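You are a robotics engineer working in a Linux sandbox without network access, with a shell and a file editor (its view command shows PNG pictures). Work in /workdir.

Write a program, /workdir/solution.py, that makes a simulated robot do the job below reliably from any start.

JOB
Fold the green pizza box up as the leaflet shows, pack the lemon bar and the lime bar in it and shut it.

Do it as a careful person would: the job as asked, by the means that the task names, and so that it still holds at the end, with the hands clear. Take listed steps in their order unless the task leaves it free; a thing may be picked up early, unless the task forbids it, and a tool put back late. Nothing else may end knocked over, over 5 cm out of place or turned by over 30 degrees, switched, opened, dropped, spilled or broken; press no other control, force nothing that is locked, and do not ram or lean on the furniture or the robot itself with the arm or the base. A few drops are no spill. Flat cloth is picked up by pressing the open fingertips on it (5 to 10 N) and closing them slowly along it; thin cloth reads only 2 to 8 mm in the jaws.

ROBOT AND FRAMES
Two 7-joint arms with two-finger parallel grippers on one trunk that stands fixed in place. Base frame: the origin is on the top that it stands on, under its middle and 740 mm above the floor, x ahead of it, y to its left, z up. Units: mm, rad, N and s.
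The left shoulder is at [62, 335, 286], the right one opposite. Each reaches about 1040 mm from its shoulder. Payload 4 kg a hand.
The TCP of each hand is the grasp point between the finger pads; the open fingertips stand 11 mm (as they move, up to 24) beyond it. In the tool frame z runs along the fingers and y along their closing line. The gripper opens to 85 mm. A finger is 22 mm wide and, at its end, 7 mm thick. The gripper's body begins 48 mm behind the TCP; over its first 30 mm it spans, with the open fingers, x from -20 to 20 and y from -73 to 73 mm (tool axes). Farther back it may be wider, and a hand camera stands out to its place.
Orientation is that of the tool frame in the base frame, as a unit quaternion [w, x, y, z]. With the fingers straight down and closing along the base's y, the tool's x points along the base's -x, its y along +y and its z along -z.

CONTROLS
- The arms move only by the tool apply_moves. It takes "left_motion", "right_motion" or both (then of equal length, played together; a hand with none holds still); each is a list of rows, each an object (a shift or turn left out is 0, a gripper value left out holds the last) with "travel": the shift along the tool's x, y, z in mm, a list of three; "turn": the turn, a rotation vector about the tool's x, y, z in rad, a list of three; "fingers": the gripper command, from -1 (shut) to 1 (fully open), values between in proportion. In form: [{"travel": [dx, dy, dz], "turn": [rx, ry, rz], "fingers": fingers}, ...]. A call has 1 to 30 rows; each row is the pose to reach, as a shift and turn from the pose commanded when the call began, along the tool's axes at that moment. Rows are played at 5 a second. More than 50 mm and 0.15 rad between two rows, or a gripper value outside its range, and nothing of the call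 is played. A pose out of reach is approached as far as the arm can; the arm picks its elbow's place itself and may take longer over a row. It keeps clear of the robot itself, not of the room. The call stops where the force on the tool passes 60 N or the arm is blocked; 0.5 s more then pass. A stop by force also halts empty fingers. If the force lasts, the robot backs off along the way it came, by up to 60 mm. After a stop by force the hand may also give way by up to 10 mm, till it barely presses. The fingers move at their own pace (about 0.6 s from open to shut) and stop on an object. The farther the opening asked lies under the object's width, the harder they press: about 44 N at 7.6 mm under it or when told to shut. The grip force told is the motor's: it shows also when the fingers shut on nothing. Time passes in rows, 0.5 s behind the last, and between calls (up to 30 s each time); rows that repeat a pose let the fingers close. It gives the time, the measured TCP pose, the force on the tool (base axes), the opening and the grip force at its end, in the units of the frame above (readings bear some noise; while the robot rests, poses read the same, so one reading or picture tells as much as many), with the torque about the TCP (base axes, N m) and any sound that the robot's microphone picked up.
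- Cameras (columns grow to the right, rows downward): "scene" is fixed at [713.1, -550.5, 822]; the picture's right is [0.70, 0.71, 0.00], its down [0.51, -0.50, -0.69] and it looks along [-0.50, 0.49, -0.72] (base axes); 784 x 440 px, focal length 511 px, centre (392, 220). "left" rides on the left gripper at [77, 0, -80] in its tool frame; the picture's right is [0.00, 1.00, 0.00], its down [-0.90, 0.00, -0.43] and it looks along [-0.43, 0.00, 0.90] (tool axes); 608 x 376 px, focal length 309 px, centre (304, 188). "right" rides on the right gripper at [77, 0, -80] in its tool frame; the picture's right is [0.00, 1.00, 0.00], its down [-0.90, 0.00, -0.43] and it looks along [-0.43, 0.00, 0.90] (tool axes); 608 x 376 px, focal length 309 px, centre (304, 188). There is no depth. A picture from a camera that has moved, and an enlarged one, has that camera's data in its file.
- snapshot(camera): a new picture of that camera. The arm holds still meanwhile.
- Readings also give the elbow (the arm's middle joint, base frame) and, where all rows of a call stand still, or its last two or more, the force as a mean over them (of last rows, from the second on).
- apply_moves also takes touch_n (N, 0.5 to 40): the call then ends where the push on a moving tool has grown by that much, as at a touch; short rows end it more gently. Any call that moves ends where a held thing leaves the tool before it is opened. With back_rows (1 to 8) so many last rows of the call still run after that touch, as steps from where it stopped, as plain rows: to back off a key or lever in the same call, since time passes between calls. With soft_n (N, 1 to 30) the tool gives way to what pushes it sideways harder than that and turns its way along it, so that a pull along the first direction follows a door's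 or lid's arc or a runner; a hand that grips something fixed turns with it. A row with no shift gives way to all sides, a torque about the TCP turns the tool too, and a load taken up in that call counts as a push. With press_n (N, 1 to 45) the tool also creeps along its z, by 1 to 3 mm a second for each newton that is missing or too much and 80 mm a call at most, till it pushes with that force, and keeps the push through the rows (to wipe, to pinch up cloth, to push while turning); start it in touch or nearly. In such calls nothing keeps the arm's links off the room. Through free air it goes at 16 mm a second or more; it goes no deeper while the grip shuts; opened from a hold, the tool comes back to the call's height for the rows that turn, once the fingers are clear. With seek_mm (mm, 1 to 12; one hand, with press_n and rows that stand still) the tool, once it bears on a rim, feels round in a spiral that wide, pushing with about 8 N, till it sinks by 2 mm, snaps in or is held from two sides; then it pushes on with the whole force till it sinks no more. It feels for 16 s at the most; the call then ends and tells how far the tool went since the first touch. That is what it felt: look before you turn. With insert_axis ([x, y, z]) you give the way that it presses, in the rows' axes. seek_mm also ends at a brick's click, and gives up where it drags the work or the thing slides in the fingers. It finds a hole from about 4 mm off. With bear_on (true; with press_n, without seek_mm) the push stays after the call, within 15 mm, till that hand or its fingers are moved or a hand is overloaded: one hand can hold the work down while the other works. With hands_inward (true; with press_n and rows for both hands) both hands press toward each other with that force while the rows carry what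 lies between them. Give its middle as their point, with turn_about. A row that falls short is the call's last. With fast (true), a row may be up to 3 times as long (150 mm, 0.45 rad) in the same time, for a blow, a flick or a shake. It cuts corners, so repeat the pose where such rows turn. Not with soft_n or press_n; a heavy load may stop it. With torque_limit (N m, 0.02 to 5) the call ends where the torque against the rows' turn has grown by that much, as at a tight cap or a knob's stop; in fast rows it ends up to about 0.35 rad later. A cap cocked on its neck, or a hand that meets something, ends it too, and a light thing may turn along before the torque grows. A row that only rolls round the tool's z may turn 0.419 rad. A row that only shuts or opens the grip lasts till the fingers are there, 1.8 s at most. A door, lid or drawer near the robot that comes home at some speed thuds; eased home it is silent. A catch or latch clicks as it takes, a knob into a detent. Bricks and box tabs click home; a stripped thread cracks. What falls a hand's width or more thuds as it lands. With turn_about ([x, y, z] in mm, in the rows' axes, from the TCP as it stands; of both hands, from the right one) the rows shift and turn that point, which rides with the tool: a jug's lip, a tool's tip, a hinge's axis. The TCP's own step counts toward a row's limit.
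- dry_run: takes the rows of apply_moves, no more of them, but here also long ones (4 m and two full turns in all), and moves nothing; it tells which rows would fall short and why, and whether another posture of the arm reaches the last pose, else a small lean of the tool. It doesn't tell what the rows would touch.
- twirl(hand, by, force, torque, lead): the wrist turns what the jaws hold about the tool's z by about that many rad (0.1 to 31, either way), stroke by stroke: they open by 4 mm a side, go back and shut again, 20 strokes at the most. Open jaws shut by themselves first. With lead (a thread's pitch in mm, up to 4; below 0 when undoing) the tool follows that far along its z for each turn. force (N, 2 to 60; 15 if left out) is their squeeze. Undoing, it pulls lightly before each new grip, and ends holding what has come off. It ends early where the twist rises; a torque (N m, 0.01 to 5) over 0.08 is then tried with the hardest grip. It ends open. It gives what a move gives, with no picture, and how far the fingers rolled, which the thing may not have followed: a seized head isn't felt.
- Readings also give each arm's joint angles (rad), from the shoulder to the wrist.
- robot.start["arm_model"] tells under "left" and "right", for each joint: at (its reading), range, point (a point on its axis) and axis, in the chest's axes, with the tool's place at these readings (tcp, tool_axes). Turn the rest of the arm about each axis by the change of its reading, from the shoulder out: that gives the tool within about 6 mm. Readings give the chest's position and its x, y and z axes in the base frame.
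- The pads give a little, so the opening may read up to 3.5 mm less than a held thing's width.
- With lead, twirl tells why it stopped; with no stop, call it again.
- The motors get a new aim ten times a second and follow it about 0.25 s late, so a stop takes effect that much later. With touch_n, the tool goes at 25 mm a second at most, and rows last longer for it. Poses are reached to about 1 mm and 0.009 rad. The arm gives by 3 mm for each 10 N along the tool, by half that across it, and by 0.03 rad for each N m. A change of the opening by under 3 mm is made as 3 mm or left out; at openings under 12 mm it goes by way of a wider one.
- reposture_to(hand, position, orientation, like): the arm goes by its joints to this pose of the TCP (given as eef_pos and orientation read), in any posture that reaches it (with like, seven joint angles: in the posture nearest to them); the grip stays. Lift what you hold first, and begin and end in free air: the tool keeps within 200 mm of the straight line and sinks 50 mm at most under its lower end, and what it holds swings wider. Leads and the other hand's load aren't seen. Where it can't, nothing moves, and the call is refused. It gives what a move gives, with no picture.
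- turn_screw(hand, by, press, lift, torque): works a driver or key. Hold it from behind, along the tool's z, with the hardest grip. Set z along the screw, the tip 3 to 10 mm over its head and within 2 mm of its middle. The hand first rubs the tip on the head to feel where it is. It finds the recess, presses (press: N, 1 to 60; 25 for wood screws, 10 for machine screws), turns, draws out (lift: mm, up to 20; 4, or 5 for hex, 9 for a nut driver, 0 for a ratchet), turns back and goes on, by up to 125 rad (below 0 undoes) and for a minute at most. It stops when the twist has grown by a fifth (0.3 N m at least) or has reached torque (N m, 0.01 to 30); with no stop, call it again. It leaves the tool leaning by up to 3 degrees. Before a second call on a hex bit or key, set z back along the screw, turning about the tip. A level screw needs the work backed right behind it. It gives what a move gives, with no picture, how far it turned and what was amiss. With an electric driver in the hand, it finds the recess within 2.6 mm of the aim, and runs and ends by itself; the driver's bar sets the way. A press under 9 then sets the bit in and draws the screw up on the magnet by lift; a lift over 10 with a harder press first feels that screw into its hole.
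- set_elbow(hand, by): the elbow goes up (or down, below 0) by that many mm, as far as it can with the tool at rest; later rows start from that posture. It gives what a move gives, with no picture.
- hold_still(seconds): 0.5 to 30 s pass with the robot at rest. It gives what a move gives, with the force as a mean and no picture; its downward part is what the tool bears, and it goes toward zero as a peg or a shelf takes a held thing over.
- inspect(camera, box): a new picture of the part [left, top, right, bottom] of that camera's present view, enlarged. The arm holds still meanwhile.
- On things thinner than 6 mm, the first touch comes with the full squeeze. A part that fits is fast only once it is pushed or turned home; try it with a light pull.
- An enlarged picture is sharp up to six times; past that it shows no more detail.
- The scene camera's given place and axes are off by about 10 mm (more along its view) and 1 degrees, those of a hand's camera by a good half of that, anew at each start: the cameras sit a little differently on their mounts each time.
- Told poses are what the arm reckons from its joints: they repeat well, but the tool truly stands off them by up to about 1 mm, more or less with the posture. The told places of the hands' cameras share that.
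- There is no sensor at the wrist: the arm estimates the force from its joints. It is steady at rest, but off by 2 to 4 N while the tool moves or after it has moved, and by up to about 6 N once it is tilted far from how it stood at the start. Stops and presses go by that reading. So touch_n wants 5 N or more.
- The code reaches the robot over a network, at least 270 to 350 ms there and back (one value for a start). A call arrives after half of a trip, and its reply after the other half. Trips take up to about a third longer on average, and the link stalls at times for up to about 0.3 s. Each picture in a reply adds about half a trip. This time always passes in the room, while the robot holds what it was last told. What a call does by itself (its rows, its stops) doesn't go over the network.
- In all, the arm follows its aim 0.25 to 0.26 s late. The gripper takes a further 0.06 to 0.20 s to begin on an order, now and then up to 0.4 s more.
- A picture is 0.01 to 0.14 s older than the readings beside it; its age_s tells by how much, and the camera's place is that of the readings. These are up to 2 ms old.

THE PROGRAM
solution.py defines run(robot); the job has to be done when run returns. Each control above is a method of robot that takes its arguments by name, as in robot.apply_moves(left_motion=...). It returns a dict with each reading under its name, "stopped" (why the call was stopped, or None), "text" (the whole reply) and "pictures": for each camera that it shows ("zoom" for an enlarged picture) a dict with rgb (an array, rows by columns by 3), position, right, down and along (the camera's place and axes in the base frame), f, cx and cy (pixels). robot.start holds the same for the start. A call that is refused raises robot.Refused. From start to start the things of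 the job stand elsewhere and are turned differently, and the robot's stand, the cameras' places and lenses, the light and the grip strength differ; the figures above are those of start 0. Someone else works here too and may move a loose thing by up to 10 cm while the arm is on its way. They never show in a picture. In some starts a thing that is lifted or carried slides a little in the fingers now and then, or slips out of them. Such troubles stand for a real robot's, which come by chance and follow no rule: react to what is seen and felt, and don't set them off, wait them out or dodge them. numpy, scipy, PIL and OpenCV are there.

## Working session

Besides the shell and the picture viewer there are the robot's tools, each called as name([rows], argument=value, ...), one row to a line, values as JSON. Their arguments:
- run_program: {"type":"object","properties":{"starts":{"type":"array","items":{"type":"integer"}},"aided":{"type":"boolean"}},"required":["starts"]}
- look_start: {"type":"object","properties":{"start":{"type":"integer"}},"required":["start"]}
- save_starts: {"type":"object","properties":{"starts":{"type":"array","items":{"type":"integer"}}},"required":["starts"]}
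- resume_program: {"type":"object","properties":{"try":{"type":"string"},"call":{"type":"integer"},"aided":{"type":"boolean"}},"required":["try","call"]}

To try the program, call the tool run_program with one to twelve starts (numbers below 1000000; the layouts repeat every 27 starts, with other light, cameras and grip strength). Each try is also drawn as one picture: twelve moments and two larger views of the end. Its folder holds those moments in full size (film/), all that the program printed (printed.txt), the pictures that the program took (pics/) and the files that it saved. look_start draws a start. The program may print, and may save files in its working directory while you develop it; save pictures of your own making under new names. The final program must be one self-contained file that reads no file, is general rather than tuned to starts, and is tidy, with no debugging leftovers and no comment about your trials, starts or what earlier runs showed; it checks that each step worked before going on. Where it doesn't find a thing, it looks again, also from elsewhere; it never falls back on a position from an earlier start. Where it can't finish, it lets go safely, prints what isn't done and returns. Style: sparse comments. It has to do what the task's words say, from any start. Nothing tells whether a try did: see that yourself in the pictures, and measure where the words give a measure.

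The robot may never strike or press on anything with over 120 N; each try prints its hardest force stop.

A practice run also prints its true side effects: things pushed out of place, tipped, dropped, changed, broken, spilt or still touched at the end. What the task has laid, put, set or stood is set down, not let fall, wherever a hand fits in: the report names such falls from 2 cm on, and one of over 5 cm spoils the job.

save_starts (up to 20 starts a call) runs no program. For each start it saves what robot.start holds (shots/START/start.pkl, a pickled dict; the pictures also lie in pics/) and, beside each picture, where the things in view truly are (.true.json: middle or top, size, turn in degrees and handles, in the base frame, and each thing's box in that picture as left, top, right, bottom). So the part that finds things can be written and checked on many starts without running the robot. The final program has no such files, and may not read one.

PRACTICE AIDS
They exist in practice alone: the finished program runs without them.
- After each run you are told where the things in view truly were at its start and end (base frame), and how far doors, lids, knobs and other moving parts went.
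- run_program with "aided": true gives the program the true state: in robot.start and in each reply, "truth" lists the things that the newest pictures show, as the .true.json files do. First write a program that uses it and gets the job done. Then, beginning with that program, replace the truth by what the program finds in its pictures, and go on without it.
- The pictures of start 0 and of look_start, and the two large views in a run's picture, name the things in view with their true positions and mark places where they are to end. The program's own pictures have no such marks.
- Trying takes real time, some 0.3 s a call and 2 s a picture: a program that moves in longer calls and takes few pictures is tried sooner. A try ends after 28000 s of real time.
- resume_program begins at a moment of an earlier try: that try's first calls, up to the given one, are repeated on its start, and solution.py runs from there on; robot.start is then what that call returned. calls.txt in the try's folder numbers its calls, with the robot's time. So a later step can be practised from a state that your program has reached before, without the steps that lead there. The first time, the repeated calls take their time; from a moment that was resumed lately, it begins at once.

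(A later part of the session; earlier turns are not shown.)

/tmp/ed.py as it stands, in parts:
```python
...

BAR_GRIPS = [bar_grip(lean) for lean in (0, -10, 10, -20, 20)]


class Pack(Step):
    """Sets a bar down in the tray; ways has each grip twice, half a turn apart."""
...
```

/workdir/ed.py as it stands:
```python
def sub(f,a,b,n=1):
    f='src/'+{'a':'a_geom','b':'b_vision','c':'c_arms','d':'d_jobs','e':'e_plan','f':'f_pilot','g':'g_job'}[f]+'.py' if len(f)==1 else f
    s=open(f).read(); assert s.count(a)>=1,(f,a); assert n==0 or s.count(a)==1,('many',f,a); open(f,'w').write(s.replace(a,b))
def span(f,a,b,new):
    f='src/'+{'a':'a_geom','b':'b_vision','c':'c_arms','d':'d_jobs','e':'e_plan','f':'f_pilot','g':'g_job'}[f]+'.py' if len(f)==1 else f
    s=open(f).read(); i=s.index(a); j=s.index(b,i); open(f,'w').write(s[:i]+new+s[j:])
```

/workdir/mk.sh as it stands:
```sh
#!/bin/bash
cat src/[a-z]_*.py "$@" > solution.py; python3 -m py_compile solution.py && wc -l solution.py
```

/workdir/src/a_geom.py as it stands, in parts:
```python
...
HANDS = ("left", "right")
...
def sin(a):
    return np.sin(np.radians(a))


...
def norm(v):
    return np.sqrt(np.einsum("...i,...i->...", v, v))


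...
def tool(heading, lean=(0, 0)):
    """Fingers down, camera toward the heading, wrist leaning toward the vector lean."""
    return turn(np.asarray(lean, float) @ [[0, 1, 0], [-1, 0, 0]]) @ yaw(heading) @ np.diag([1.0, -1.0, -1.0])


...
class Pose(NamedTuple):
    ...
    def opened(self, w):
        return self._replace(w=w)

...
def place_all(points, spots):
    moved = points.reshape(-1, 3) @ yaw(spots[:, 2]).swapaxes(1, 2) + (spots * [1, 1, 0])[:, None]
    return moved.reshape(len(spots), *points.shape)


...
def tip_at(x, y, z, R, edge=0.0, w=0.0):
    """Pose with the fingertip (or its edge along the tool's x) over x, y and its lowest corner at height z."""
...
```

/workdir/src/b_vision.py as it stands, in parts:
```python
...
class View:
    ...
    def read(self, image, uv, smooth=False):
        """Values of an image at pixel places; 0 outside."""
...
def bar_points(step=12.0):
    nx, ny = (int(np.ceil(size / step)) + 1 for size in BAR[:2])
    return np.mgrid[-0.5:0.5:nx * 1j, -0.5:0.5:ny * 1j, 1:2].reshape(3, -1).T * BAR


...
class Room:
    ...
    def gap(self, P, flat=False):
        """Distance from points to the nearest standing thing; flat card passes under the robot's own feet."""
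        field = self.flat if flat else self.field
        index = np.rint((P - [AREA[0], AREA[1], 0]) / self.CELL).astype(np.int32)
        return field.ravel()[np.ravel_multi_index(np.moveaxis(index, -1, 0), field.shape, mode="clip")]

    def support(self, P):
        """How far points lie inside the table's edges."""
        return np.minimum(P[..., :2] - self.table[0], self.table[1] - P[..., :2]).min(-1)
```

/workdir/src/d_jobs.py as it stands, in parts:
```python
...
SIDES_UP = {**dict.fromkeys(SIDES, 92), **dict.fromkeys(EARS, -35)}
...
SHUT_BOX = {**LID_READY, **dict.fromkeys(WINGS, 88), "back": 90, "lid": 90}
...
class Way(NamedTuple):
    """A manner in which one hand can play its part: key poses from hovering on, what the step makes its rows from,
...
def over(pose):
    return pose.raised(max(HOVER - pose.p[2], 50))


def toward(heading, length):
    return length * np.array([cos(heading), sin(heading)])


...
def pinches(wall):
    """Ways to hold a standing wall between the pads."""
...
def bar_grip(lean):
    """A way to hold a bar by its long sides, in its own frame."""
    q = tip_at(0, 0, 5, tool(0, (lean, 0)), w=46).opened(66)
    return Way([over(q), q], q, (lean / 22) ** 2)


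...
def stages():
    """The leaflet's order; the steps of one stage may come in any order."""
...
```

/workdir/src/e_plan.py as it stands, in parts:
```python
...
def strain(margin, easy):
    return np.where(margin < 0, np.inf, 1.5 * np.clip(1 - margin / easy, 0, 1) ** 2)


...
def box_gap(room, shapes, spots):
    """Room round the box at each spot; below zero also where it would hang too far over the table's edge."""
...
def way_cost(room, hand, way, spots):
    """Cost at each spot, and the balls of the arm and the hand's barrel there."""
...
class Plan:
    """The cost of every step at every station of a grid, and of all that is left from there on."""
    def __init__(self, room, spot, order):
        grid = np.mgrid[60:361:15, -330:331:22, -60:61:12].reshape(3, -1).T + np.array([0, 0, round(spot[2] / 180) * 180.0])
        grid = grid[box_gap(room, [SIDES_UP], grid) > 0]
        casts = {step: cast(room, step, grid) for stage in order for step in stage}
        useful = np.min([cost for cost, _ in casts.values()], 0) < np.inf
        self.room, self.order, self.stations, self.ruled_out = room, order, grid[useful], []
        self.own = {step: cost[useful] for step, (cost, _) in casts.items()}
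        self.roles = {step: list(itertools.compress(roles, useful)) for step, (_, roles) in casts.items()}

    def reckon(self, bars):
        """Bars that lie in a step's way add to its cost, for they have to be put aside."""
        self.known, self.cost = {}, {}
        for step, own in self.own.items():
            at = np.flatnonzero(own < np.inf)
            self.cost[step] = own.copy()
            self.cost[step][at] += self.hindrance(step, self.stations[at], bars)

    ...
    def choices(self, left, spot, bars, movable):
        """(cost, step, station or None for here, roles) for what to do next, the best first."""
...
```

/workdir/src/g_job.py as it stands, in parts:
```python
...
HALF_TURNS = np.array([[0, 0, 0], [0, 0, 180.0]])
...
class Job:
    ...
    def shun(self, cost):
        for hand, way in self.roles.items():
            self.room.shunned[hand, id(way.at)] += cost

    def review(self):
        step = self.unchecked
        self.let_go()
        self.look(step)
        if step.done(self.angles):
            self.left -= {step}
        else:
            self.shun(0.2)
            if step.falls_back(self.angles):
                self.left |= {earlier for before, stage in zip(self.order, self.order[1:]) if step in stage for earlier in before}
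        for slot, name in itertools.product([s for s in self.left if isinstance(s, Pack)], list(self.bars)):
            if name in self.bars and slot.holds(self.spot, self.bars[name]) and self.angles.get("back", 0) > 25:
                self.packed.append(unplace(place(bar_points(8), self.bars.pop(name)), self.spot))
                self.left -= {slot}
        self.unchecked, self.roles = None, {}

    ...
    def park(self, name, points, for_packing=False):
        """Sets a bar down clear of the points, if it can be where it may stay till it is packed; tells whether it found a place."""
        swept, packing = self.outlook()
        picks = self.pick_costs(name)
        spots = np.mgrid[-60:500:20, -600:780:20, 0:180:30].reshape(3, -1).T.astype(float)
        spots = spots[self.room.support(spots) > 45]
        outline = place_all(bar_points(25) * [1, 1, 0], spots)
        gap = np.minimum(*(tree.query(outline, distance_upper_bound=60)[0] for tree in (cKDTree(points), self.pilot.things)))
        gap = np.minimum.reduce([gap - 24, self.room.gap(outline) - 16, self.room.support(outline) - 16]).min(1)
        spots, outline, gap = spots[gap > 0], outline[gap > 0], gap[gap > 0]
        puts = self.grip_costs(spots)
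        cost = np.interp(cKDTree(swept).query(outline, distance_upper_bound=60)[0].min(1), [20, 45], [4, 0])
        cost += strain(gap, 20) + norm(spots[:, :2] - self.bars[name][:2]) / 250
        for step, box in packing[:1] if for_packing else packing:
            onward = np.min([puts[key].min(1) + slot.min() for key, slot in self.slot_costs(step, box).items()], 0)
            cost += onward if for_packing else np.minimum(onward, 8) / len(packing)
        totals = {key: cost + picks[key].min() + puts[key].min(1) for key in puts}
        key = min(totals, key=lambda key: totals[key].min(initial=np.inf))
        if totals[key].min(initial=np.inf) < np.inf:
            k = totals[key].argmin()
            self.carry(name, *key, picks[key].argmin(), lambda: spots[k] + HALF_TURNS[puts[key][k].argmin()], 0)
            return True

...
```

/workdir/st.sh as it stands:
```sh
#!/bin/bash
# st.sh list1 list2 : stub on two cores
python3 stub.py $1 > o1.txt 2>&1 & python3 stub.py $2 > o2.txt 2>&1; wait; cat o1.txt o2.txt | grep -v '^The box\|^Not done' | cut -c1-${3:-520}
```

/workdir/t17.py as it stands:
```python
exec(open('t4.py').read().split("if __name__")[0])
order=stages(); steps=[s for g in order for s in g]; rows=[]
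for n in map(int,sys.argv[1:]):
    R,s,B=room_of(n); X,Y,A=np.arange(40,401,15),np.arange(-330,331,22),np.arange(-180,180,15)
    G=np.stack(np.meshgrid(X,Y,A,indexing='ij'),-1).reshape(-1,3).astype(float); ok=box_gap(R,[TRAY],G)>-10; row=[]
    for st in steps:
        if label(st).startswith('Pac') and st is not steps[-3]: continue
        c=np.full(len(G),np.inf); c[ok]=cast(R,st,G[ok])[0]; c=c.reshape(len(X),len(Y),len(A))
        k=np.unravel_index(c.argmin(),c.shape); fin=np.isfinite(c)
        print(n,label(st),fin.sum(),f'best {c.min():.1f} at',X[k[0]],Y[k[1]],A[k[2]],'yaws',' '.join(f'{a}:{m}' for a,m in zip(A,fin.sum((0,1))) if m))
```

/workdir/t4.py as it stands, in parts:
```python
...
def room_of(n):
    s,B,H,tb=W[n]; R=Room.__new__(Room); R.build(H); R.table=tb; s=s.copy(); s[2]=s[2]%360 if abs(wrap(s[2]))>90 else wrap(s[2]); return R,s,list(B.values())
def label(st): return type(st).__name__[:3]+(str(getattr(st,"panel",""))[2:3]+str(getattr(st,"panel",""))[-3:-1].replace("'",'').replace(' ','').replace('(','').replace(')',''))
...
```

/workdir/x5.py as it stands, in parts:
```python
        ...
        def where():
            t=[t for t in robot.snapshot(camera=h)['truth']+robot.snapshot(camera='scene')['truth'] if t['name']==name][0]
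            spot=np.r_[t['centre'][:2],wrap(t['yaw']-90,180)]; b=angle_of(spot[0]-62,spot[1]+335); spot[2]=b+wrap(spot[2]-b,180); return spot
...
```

View /workdir/v/m.png

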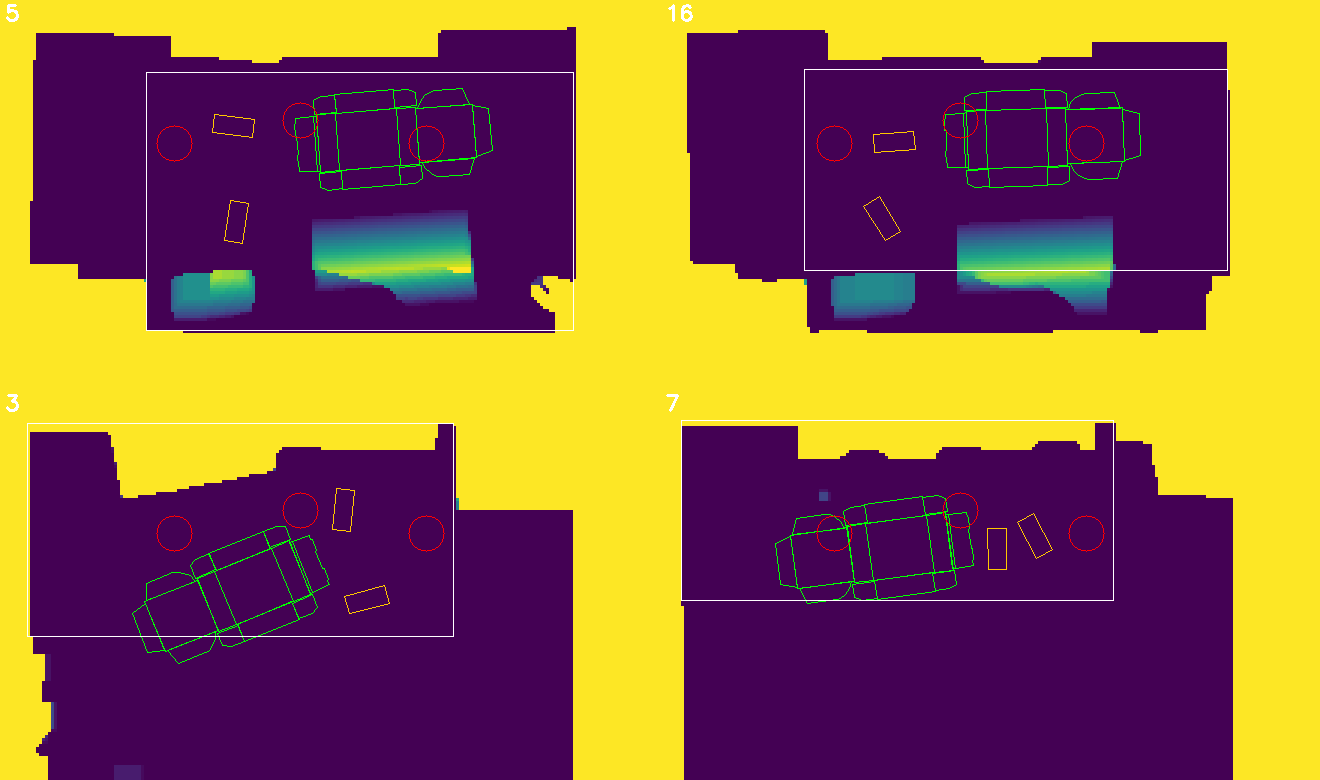

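```bash
cd /workdir && time ./st.sh "5 3 7 0 1 2 4 6 8 9 10 11 12 13" "16 14 15 17 18 19 20 21 22 23 24 25 26" 2000 | python3 -c "
import sys,re
for l in sys.stdin:
    l=l.strip()
    if l.startswith('Stopped'): print(l[:100]); continue
    print(l.split()[0], 'drags',l.count('drag'),'carry',l.count('carry'),' '.join(re.findall(r'!![^<|]{0,40}',l)[:3]), l.split('|')[-1])
"
```

```text
Still running in the background as job /tmp/bash_jobs.1000/fbc287613164 (pid 11686).
```

```bash
cd /workdir && cat > sm.py <<'E'
import sys,re
for f in ('o1.txt','o2.txt'):
  for l in open(f):
    l=l.strip()
    if l.startswith('Stopped'): print(l[:100])
    elif l[:1].isdigit(): print(l.split()[0], 'drags',l.count('drag'),'carry',l.count('carry'),' '.join(re.findall(r'!![^<|]{0,40}',l)[:2]), l.split('|')[-1])
E
python3 sm.py; grep '^5 \|^16 ' o1.txt o2.txt | cut -c1-500
```

```text
5 drags 6 carry 4   robot 815s calls 272 slack 4 cpu 50
Stopped: packing the bars does not work
3 drags 11 carry 1 !!packing the bars is not possible here dr !!packing the bars is not possible here dr  robot 662s calls 230 slack 10 cpu 120
7 drags 5 carry 3   robot 708s calls 236 slack 6 cpu 28
0 drags 3 carry 4   robot 676s calls 227 slack 7 cpu 107
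1 drags 2 carry 2   robot 619s calls 199 slack 6 cpu 113
2 drags 3 carry 2   robot 675s calls 217 slack -6 cpu 57
4 drags 3 carry 3   robot 660s calls 214 slack 7 cpu 101
6 drags 2 carry 2   robot 626s calls 202 slack 7 cpu 83
8 drags 2 carry 2   robot 634s calls 204 slack -1 cpu 112
9 drags 2 carry 3   robot 633s calls 208 slack 6 cpu 109
10 drags 2 carry 3   robot 622s calls 205 slack 12 cpu 82
11 drags 2 carry 3   robot 675s calls 218 slack 7 cpu 115
12 drags 2 carry 3   robot 644s calls 210 slack 6 cpu 109
Stopped: the hands can't get at the box for turning an ear in
16 drags 3 carry 0 !!the hands can't get at the box for turni  robot 213s calls 72 slack 14 cpu 29
14 drags 2 carry 3   robot 662s calls 216 slack 13 cpu 110
15 drags 2 carry 2 !!packing the bars is not possible here dr  robot 618s calls 203 slack -10 cpu 56
17 drags 4 carry 3   robot 697s calls 227 slack -0 cpu 38
18 drags 3 carry 3   robot 707s calls 230 slack 6 cpu 31
19 drags 3 carry 2   robot 649s calls 213 slack 14 cpu 59
20 drags 3 carry 3   robot 656s calls 213 slack 2 cpu 115
21 drags 2 carry 2   robot 613s calls 196 slack 4 cpu 86
22 drags 3 carry 3   robot 647s calls 210 slack 6 cpu 78
23 drags 2 carry 2   robot 606s calls 198 slack 2 cpu 38
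24 drags 5 carry 3 !!packing the bars is not possible here dr  robot 674s calls 222 slack -1 cpu 119
25 drags 5 carry 3 !!packing the bars is not possible here dr  robot 718s calls 233 slack 6 cpu 60
26 drags 3 carry 3   robot 653s calls 214 slack 0 cpu 98
o1.txt:5 <5legs 2s> Fols1 dragr[210, -176, 24] carry:lemon,l[14, -178, 84]>[-40, -200, 270] <7legs 1s> dragr[210, -176, 24] carry:lime,l[271, -171, -9]>[460, -40, 60] <7legs 1s> <4legs 1s> dragr[210, -176, 24] <3legs 0s> Fols-1 Eare1 Eare1 dragl[150, -22, 12] Eare-1 Eare-1 Lif <3legs 0s> Rol <5legs 1s> Loc <4legs 1s> Folw-1 <7legs 0s> Folw1 dragl[240, -286, 12] Folala Rai carry:lemon,l[-40, -200, 90]>[231, -243, 12] <5legs 1s> carry:lime,l[460, -40, -120]>[244, -305, 12] <5legs 0s> <5legs 5s> dr
o2.txt:16 <3legs 3s> Fols1 dragr[75, 220, 12] <4legs 0s> Fols-1 dragr[60, 176, 0] <4legs 0s> <4legs 0s> Eare-1 dragr[60, 132, -12] <4legs 1s> Eare1 !!the hands can't get at the box for turning an ear in | robot 213s calls 72 slack 14 cpu 29
```

```bash
cd /workdir && cat > t21.py <<'E'
exec(open('t4.py').read().split("if __name__")[0])
n=int(sys.argv[1]); R,s,B=room_of(n); order=stages(); P=Plan(R,s,order); P.reckon(B)
left=frozenset(P.own)-{order[0][1]}; ang={('side',1):92,('ear',1,1):-35,('ear',1,-1):-35}
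C=P.choices(left,s,B,True); print([(round(c[0],1),None if c[2] is None else c[2].astype(int).tolist()) for c in C[:60:6]])
X,Y=np.arange(30,260,15),np.arange(-260,261,22)
for a in (-12,0,12,24):
    G=np.stack(np.meshgrid(X,Y,[a],indexing='ij'),-1).reshape(-1,3).astype(float); g=box_gap(R,[ang],G)
    ok={h:np.min([way_cost(R,h,w,G)[0] for w in pinches(('side',1))],0)<np.inf for h in HANDS}
    ch=np.where(g<0,'#',np.where(ok['left']&ok['right'],'B',np.where(ok['left'],'l',np.where(ok['right'],'r','.')))).reshape(len(X),len(Y))
    globals().setdefault('rows',[]).append([''.join(r) for r in ch])
print('yaw -12 0 12 24; y -260..246')
for x,r in zip(X,zip(*rows)): print(f'{x:4d}',' '.join(r))
E
python3 t21.py 16
```

```text
[(np.float64(1005.8), [75, 220, 12]), (np.float64(1006.9), [60, 220, 12]), (np.float64(1008.7), [75, 242, 0]), (np.float64(1009.3), [180, -132, 24]), (np.float64(1009.6), [195, -154, 24]), (np.float64(1009.8), [135, -88, 48]), (np.float64(1009.9), [180, -110, 48]), (np.float64(1010.2), [75, -220, 0]), (np.float64(1010.4), [60, 242, -12]), (np.float64(1010.7), [60, -198, 0])]
yaw -12 0 12 24; y -260..246
  30 ####BBBBBBBBBBBBBBBBBBBB ##BBBBBBBBBBBBBBBBBBBB## lBBBBBBBBBBBBBBBBBBB#### ########################
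  45 ###BBBBBBBBBBBBBBBBBBBBB lBBBBBBBBBBBBBBBBBBBBBBB lBBBBBBBBBBBBBBBBBBBBB## ########################
  60 lBBBBBBBBBBBBBBBBBBBBBBB lBBBBBBBBBBBBBBBBBBBBBBB lBBBBBBBBBBBBBBBBBBBBBBB BBBBBB#######BBBBBBB####
  75 lBBBBBBBBBBBBBBBBBBBBBBB lBBBBBBBBBBBBBBBBBBBBBBB BBBBBBBBBBBBBBBBBBBBBBBB BBBBBBBBBBBBBBBBBBBBBBBr
  90 BBBBBBBBB#############BB BBBBBBBBBBBBBBBBBBBBBBBB BBBBBBBBBBBBBBBBBBBBBBBB BBBBBBBBBBBBBBBBBBBBBBBB
 105 B####################### BBBBBBBBBBBBBBBBBBBBBBBB BBBBBBBBBBBBBBBBBBBBBBBB BBBBBBBBBBBBBBBBBBBBBBB#
 120 B####################### BBBBBBBBBBBBBBBBBBBBBBBB BBBBBBBBBBBBBBBBBBBBBBBB BBBBBBBBBBBBBBB#########
 135 ######################## BBBBBBBBBBBBBBB######### BBBBBBBBBBBBBBBB######## BBBBBBBBBBBBBBB#########
 150 ######################## B####################### BBBBBBBBBBBBBBBB######## BBBBBBBBBBBBBB##########
 165 ######################## ######################## BBBBBBBBBBBBBBB######### BBBBBBBBBBBBBB##########
 180 ######################## ######################## BBBBBBB################# BBBBBBBBBBBB############
 195 ######################## ######################## BB###################### BBBBBBBBBBB#############
 210 ######################## ######################## ######################## BBBBBBBBBB##############
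 225 ######################## ######################## ######################## BBBBB###################
 240 ######################## ######################## ######################## BB######################
 255 ######################## ######################## ######################## ########################
```

```bash
cd /workdir && cat > t22.py <<'E'
exec(open('t4.py').read().split("if __name__")[0])
for n in map(int,sys.argv[1:]):
    R,s,B=room_of(n); order=stages(); P=Plan(R,s,order)
    print(n,' '.join(f'{label(k)}:{(v<np.inf).sum()}/{v.min():.1f}' for k,v in P.own.items()))
E
python3 t22.py 16 5; python3 t17.py 16 | cut -c1-170
```

```text
16 Fols-1:100/1.3 Fols1:275/0.9 Eare-1:45/2.0 Eare1:134/0.7 Eare-1:242/0.6 Eare1:229/0.7 Lif:201/0.0 Rol:162/0.3 Loc:267/0.0 Folw-1:139/0.2 Folw1:212/0.3 Folala:61/1.5 Rai:31/0.2 Pac:135/0.1 Pac:135/0.6 Low:0/inf Pre:303/0.0
5 Fols-1:115/1.3 Fols1:272/0.9 Eare-1:48/1.8 Eare1:132/0.7 Eare-1:226/0.6 Eare1:216/0.7 Lif:181/0.0 Rol:151/0.2 Loc:242/0.0 Folw-1:148/0.2 Folw1:217/0.2 Folala:71/1.5 Rai:52/0.2 Pac:143/0.1 Pac:143/0.6 Low:2/3.5 Pre:298/0.0
16 Fols-1 746 best 0.9 at 130 -132 -150 yaws -180:143 -165:154 -150:108 -135:46 -120:6 -90:2 -15:2 0:9 15:7 30:13 45:19 60:7 75:6 105:2 120:10 135:20 150:62 165:130
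16 Fols1 694 best 0.9 at 130 -132 30 yaws -180:22 -165:9 -150:10 -135:19 -120:14 -105:7 -15:47 0:125 15:151 30:110 45:58 60:26 75:13 90:13 105:8 120:15 135:21 150:19 165:
16 Eare-1 229 best 0.5 at 100 -154 150 yaws -180:20 -165:35 -150:21 -135:5 -105:1 -90:3 0:2 15:12 30:6 45:2 60:17 75:10 90:7 105:4 120:13 135:18 150:28 165:25
16 Eare1 267 best 0.5 at 100 -110 -135 yaws -180:44 -165:42 -150:26 -135:13 -105:2 -90:6 0:1 15:17 30:45 45:32 60:14 75:4 150:1 165:20
16 Eare-1 334 best 0.6 at 265 -242 -180 yaws -180:37 -165:24 -150:15 -135:10 -30:1 -15:3 0:25 15:45 30:61 45:53 60:20 75:8 90:3 105:1 120:7 135:4 150:4 165:13
16 Eare1 262 best 0.6 at 190 -110 45 yaws -180:6 -165:11 -150:1 -15:6 0:19 15:32 30:53 45:55 60:27 75:9 90:5 105:1 120:8 135:10 150:14 165:5
16 Lif 609 best 0.0 at 145 22 15 yaws -180:90 -165:71 -150:20 -90:1 0:7 15:70 30:83 45:62 60:28 75:16 90:9 105:8 120:11 135:24 150:45 165:64
16 Rol 356 best 0.1 at 205 -132 -165 yaws -180:51 -165:37 -150:12 0:1 15:58 30:78 45:40 60:10 105:1 120:1 135:1 150:18 165:48
16 Loc 1696 best 0.0 at 55 -176 -165 yaws -180:176 -165:114 -150:47 -135:12 -120:5 -105:4 -90:6 -15:5 0:40 15:107 30:148 45:131 60:87 75:85 90:98 105:89 120:98 135:130 15
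16 Folw-1 637 best 0.2 at 145 88 -180 yaws -180:92 -165:63 -150:28 -135:24 -120:5 -105:7 -90:10 -75:4 -60:6 -45:5 -30:9 -15:2 0:16 15:44 30:50 45:53 60:53 75:38 90:12 105
16 Folw1 585 best 0.2 at 160 88 -180 yaws -180:29 -165:30 -150:8 -135:10 -120:5 -105:4 -90:8 -75:4 -60:6 -45:5 -30:6 -15:12 0:31 15:88 30:112 45:93 60:46 75:25 90:13 105:
16 Folala 303 best 1.1 at 295 -154 90 yaws -180:24 -165:61 -150:39 -135:13 -120:4 -60:6 -45:7 -30:8 -15:9 0:27 15:44 30:31 45:7 60:2 75:5 90:14 135:1 165:1
16 Rai 366 best 0.0 at 175 -132 -165 yaws -180:66 -165:84 -150:50 -135:15 -120:2 -90:1 -75:1 0:23 15:33 30:25 45:1 60:3 75:3 90:2 135:2 150:12 165:43
16 Pac 1397 best 0.6 at 70 -132 -75 yaws -180:119 -165:122 -150:101 -135:72 -120:47 -105:42 -90:46 -75:26 -60:25 -45:31 -30:37 -15:65 0:86 15:95 30:76 45:62 60:57 75:62 9
16 Low 52 best 1.3 at 175 -88 0 yaws -165:9 -150:2 -45:3 -30:10 -15:8 0:12 15:7 150:1
16 Pre 4297 best 0.0 at 40 -176 -180 yaws -180:197 -165:195 -150:178 -135:166 -120:164 -105:181 -90:217 -75:190 -60:168 -45:159 -30:161 -15:179 0:197 15:195 30:176 45:168
```

```bash
cd /workdir && python3 - <<'E'
from ed import *
sub('e','grid = grid[box_gap(room, [SIDES_UP], grid) > 0]','grid = grid[box_gap(room, [SHUT_BOX], grid) > 0]')
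E
cat > t23.py <<'E'
exec(open('t4.py').read().split("if __name__")[0])
def grip(lean,side=0,e=0,w=66):
    q=tip_at(e,0,5 if not side else 2,tool(0,(lean,side)),w=46).opened(w); back=q._replace(p=q.p-50*q.R[:,2]); return Way([over(back),back,q] if abs(lean)>25 else [over(q),q],q,0)
L1=(0,-10,10,-20,20); L2=L1+(-32,32,-45,45)
SETS=dict(A=[grip(l) for l in L1],B=[grip(l) for l in L2],C=[grip(l,s) for l in L2 for s in (0,-12,12)],D=[grip(l,0,e) for l in L2 for e in (0,-35,35)],F=[grip(l,0,e) for l in (0,-20,20,-45,45) for e in (0,-38,38)],G=[grip(l,0,e,58) for l in L2 for e in (0,-35,35)])
rng=np.random.default_rng(0); tot={k:[] for k in SETS}; own={k:[] for k in SETS}
for n in range(27):
    R,s,B=room_of(n); S=np.array([b+[*toward(a,90),rng.normal(0,15)] for b in B for a in range(0,360,20)])
    out=place_all(bar_points(20),S); ok=(R.gap(out).min(1)>4)&(R.support(out).min(1)>0); S=np.r_[B,S[ok]]
    S2=(S[:,None]+HALF_TURNS).reshape(-1,3)
    for k,ways in SETS.items():
        f=np.min([way_cost(R,h,w,S2)[0] for h in HANDS for w in ways],0).reshape(-1,2).min(1)<np.inf
        tot[k]+=list(f[2:]); own[k]+=[n]*int((~f[:2]).sum())
        if k=='G' and not f.all(): print(n,np.round(S[~f]).astype(int).tolist()[:5])
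for k in SETS: print(k,f'{np.mean(tot[k]):.3f}',own[k])
E
python3 t23.py | cut -c1-130 | tail -22
```

```text
3 [[-86, 85, 15]]
8 [[-63, 92, 6]]
9 [[22, 256, -18], [22, 79, -19]]
22 [[251, 266, 13], [190, 276, 14]]
A 0.946 [3]
B 0.970 []
C 0.987 []
D 0.992 []
F 0.990 []
G 0.992 []
```

```bash
cd /workdir && python3 - <<'E'
from ed import *
sub('d','q = tip_at(0, 0, 5, tool(0, (lean, 0)), w=46).opened(66)','q = tip_at(-11 * sin(lean), 0, 5 - 2 * abs(sin(lean)), tool(0, (lean, 0)), w=46).opened(66)')
sub('d','for lean in (0, -10, 10, -20, 20)]\n\n\nclass Pack','for lean in (0, -10, 10, -20, 20, -32, 32, -45)]\n\n\nclass Pack')
sub('g','cost += strain(gap, 20) + norm(','cost += strain(gap, 20) + strain(self.room.gap(spots * [1, 1, 0]), 170) + norm(')
E
time ./st.sh "3 15 5" "16 24 25" 2000 > /dev/null; python3 sm.py;  grep -h '^3 \|^16 \|^15 \|^24 ' o1.txt o2.txt | sed -E 's/<[0-9]legs [01]s> //g' | cut -c1-620
```

```text
3 drags 2 carry 3   robot 637s calls 211 slack 10 cpu 98
15 drags 2 carry 2 !!packing the bars is not possible here dr  robot 618s calls 203 slack -10 cpu 64
5 drags 6 carry 4   robot 796s calls 267 slack 4 cpu 58
16 drags 6 carry 4   robot 823s calls 268 slack 2 cpu 71
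24 drags 5 carry 3 !!packing the bars is not possible here dr  robot 674s calls 222 slack -1 cpu 87
25 drags 5 carry 3 !!packing the bars is not possible here dr  robot 728s calls 236 slack 6 cpu 64
3 <4legs 2s> Fols1 Fols-1 Eare1 dragl[240, -110, 168] Eare-1 Eare-1 Eare1 Lif Rol Loc Folw-1 dragl[255, -22, 180] Folw1 Folala Rai carry:lemon,r[237, 178, -75]>[255, -66, 180] carry:lime,r[-1, 115, -6]>[0, 160, 180] carry:lime,r[8, 160, 0]>[255, -3, 180] Low Pre | robot 637s calls 211 slack 10 cpu 98
15 Fols-1 Fols1 Eare-1 Eare1 Eare1 Eare-1 Lif Rol Loc dragl[165, -110, -12] Folw-1 Folw1 Folala Rai carry:lime,l[315, -207, 39]>[174, -67, -12] !!packing the bars is not possible here dragl[180, -154, -12] carry:lemon,l[19, -173, -89]>[176, -173, -12] Low Pre | robot 618s calls 203 slack -10 cpu 64
16 <3legs 3s> Fols1 dragr[165, -132, 36] carry:lemon,l[57, -176, -85]>[-60, -260, 270] dragr[180, -132, 36] carry:lime,l[262, -209, 32]>[260, 540, 0] <10legs 3s> <7legs 3s> dragr[180, -132, 36] Fols-1 Eare1 Eare1 dragl[165, -44, 12] Eare-1 Eare-1 Lif Rol Loc Folw-1 Folw1 dragl[240, -308, 12] Folala Rai carry:lemon,l[-60, -258, 90]>[231, -265, 12] <7legs 3s> dragr[180, -110, 0] carry:lime,l[260, 540, 180]>[180, -129, 0] <8legs 4s> Low Pre | robot 823s calls 268 slack 2 cpu 71
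24 <4legs 2s> Fols1 dragl[210, -154, 156] Fols-1 Eare-1 Eare-1 Eare1 dragl[240, -176, 168] Eare1 Lif Rol Loc Folw-1 dragr[255, 66, 180] carry:lemon,r[255, 112, -48]>[240, 240, 0] dragr[255, 66, 180] Folw1 Folala Rai carry:lemon,r[240, 240, -180]>[255, 22, 180] !!packing the bars is not possible here dragr[255, 0, 168] carry:lime,r[123, 125, 81]>[259, 19, 168] Low Pre | robot 674s calls 222 slack -1 cpu 87
real	3m43.587s
user	7m11.043s
sys	0m2.311s
```

```bash
cd /workdir && python3 - <<'E'
from ed import *
sub('g','''            self.shun(0.2)
''','''            self.shun(0.4)
            if self.tries[step] == 2:
                self.plan.ruled_out.append((step, self.spot))
''')
E
./mk.sh t_aid.py
```

```text
2089 solution.py
```

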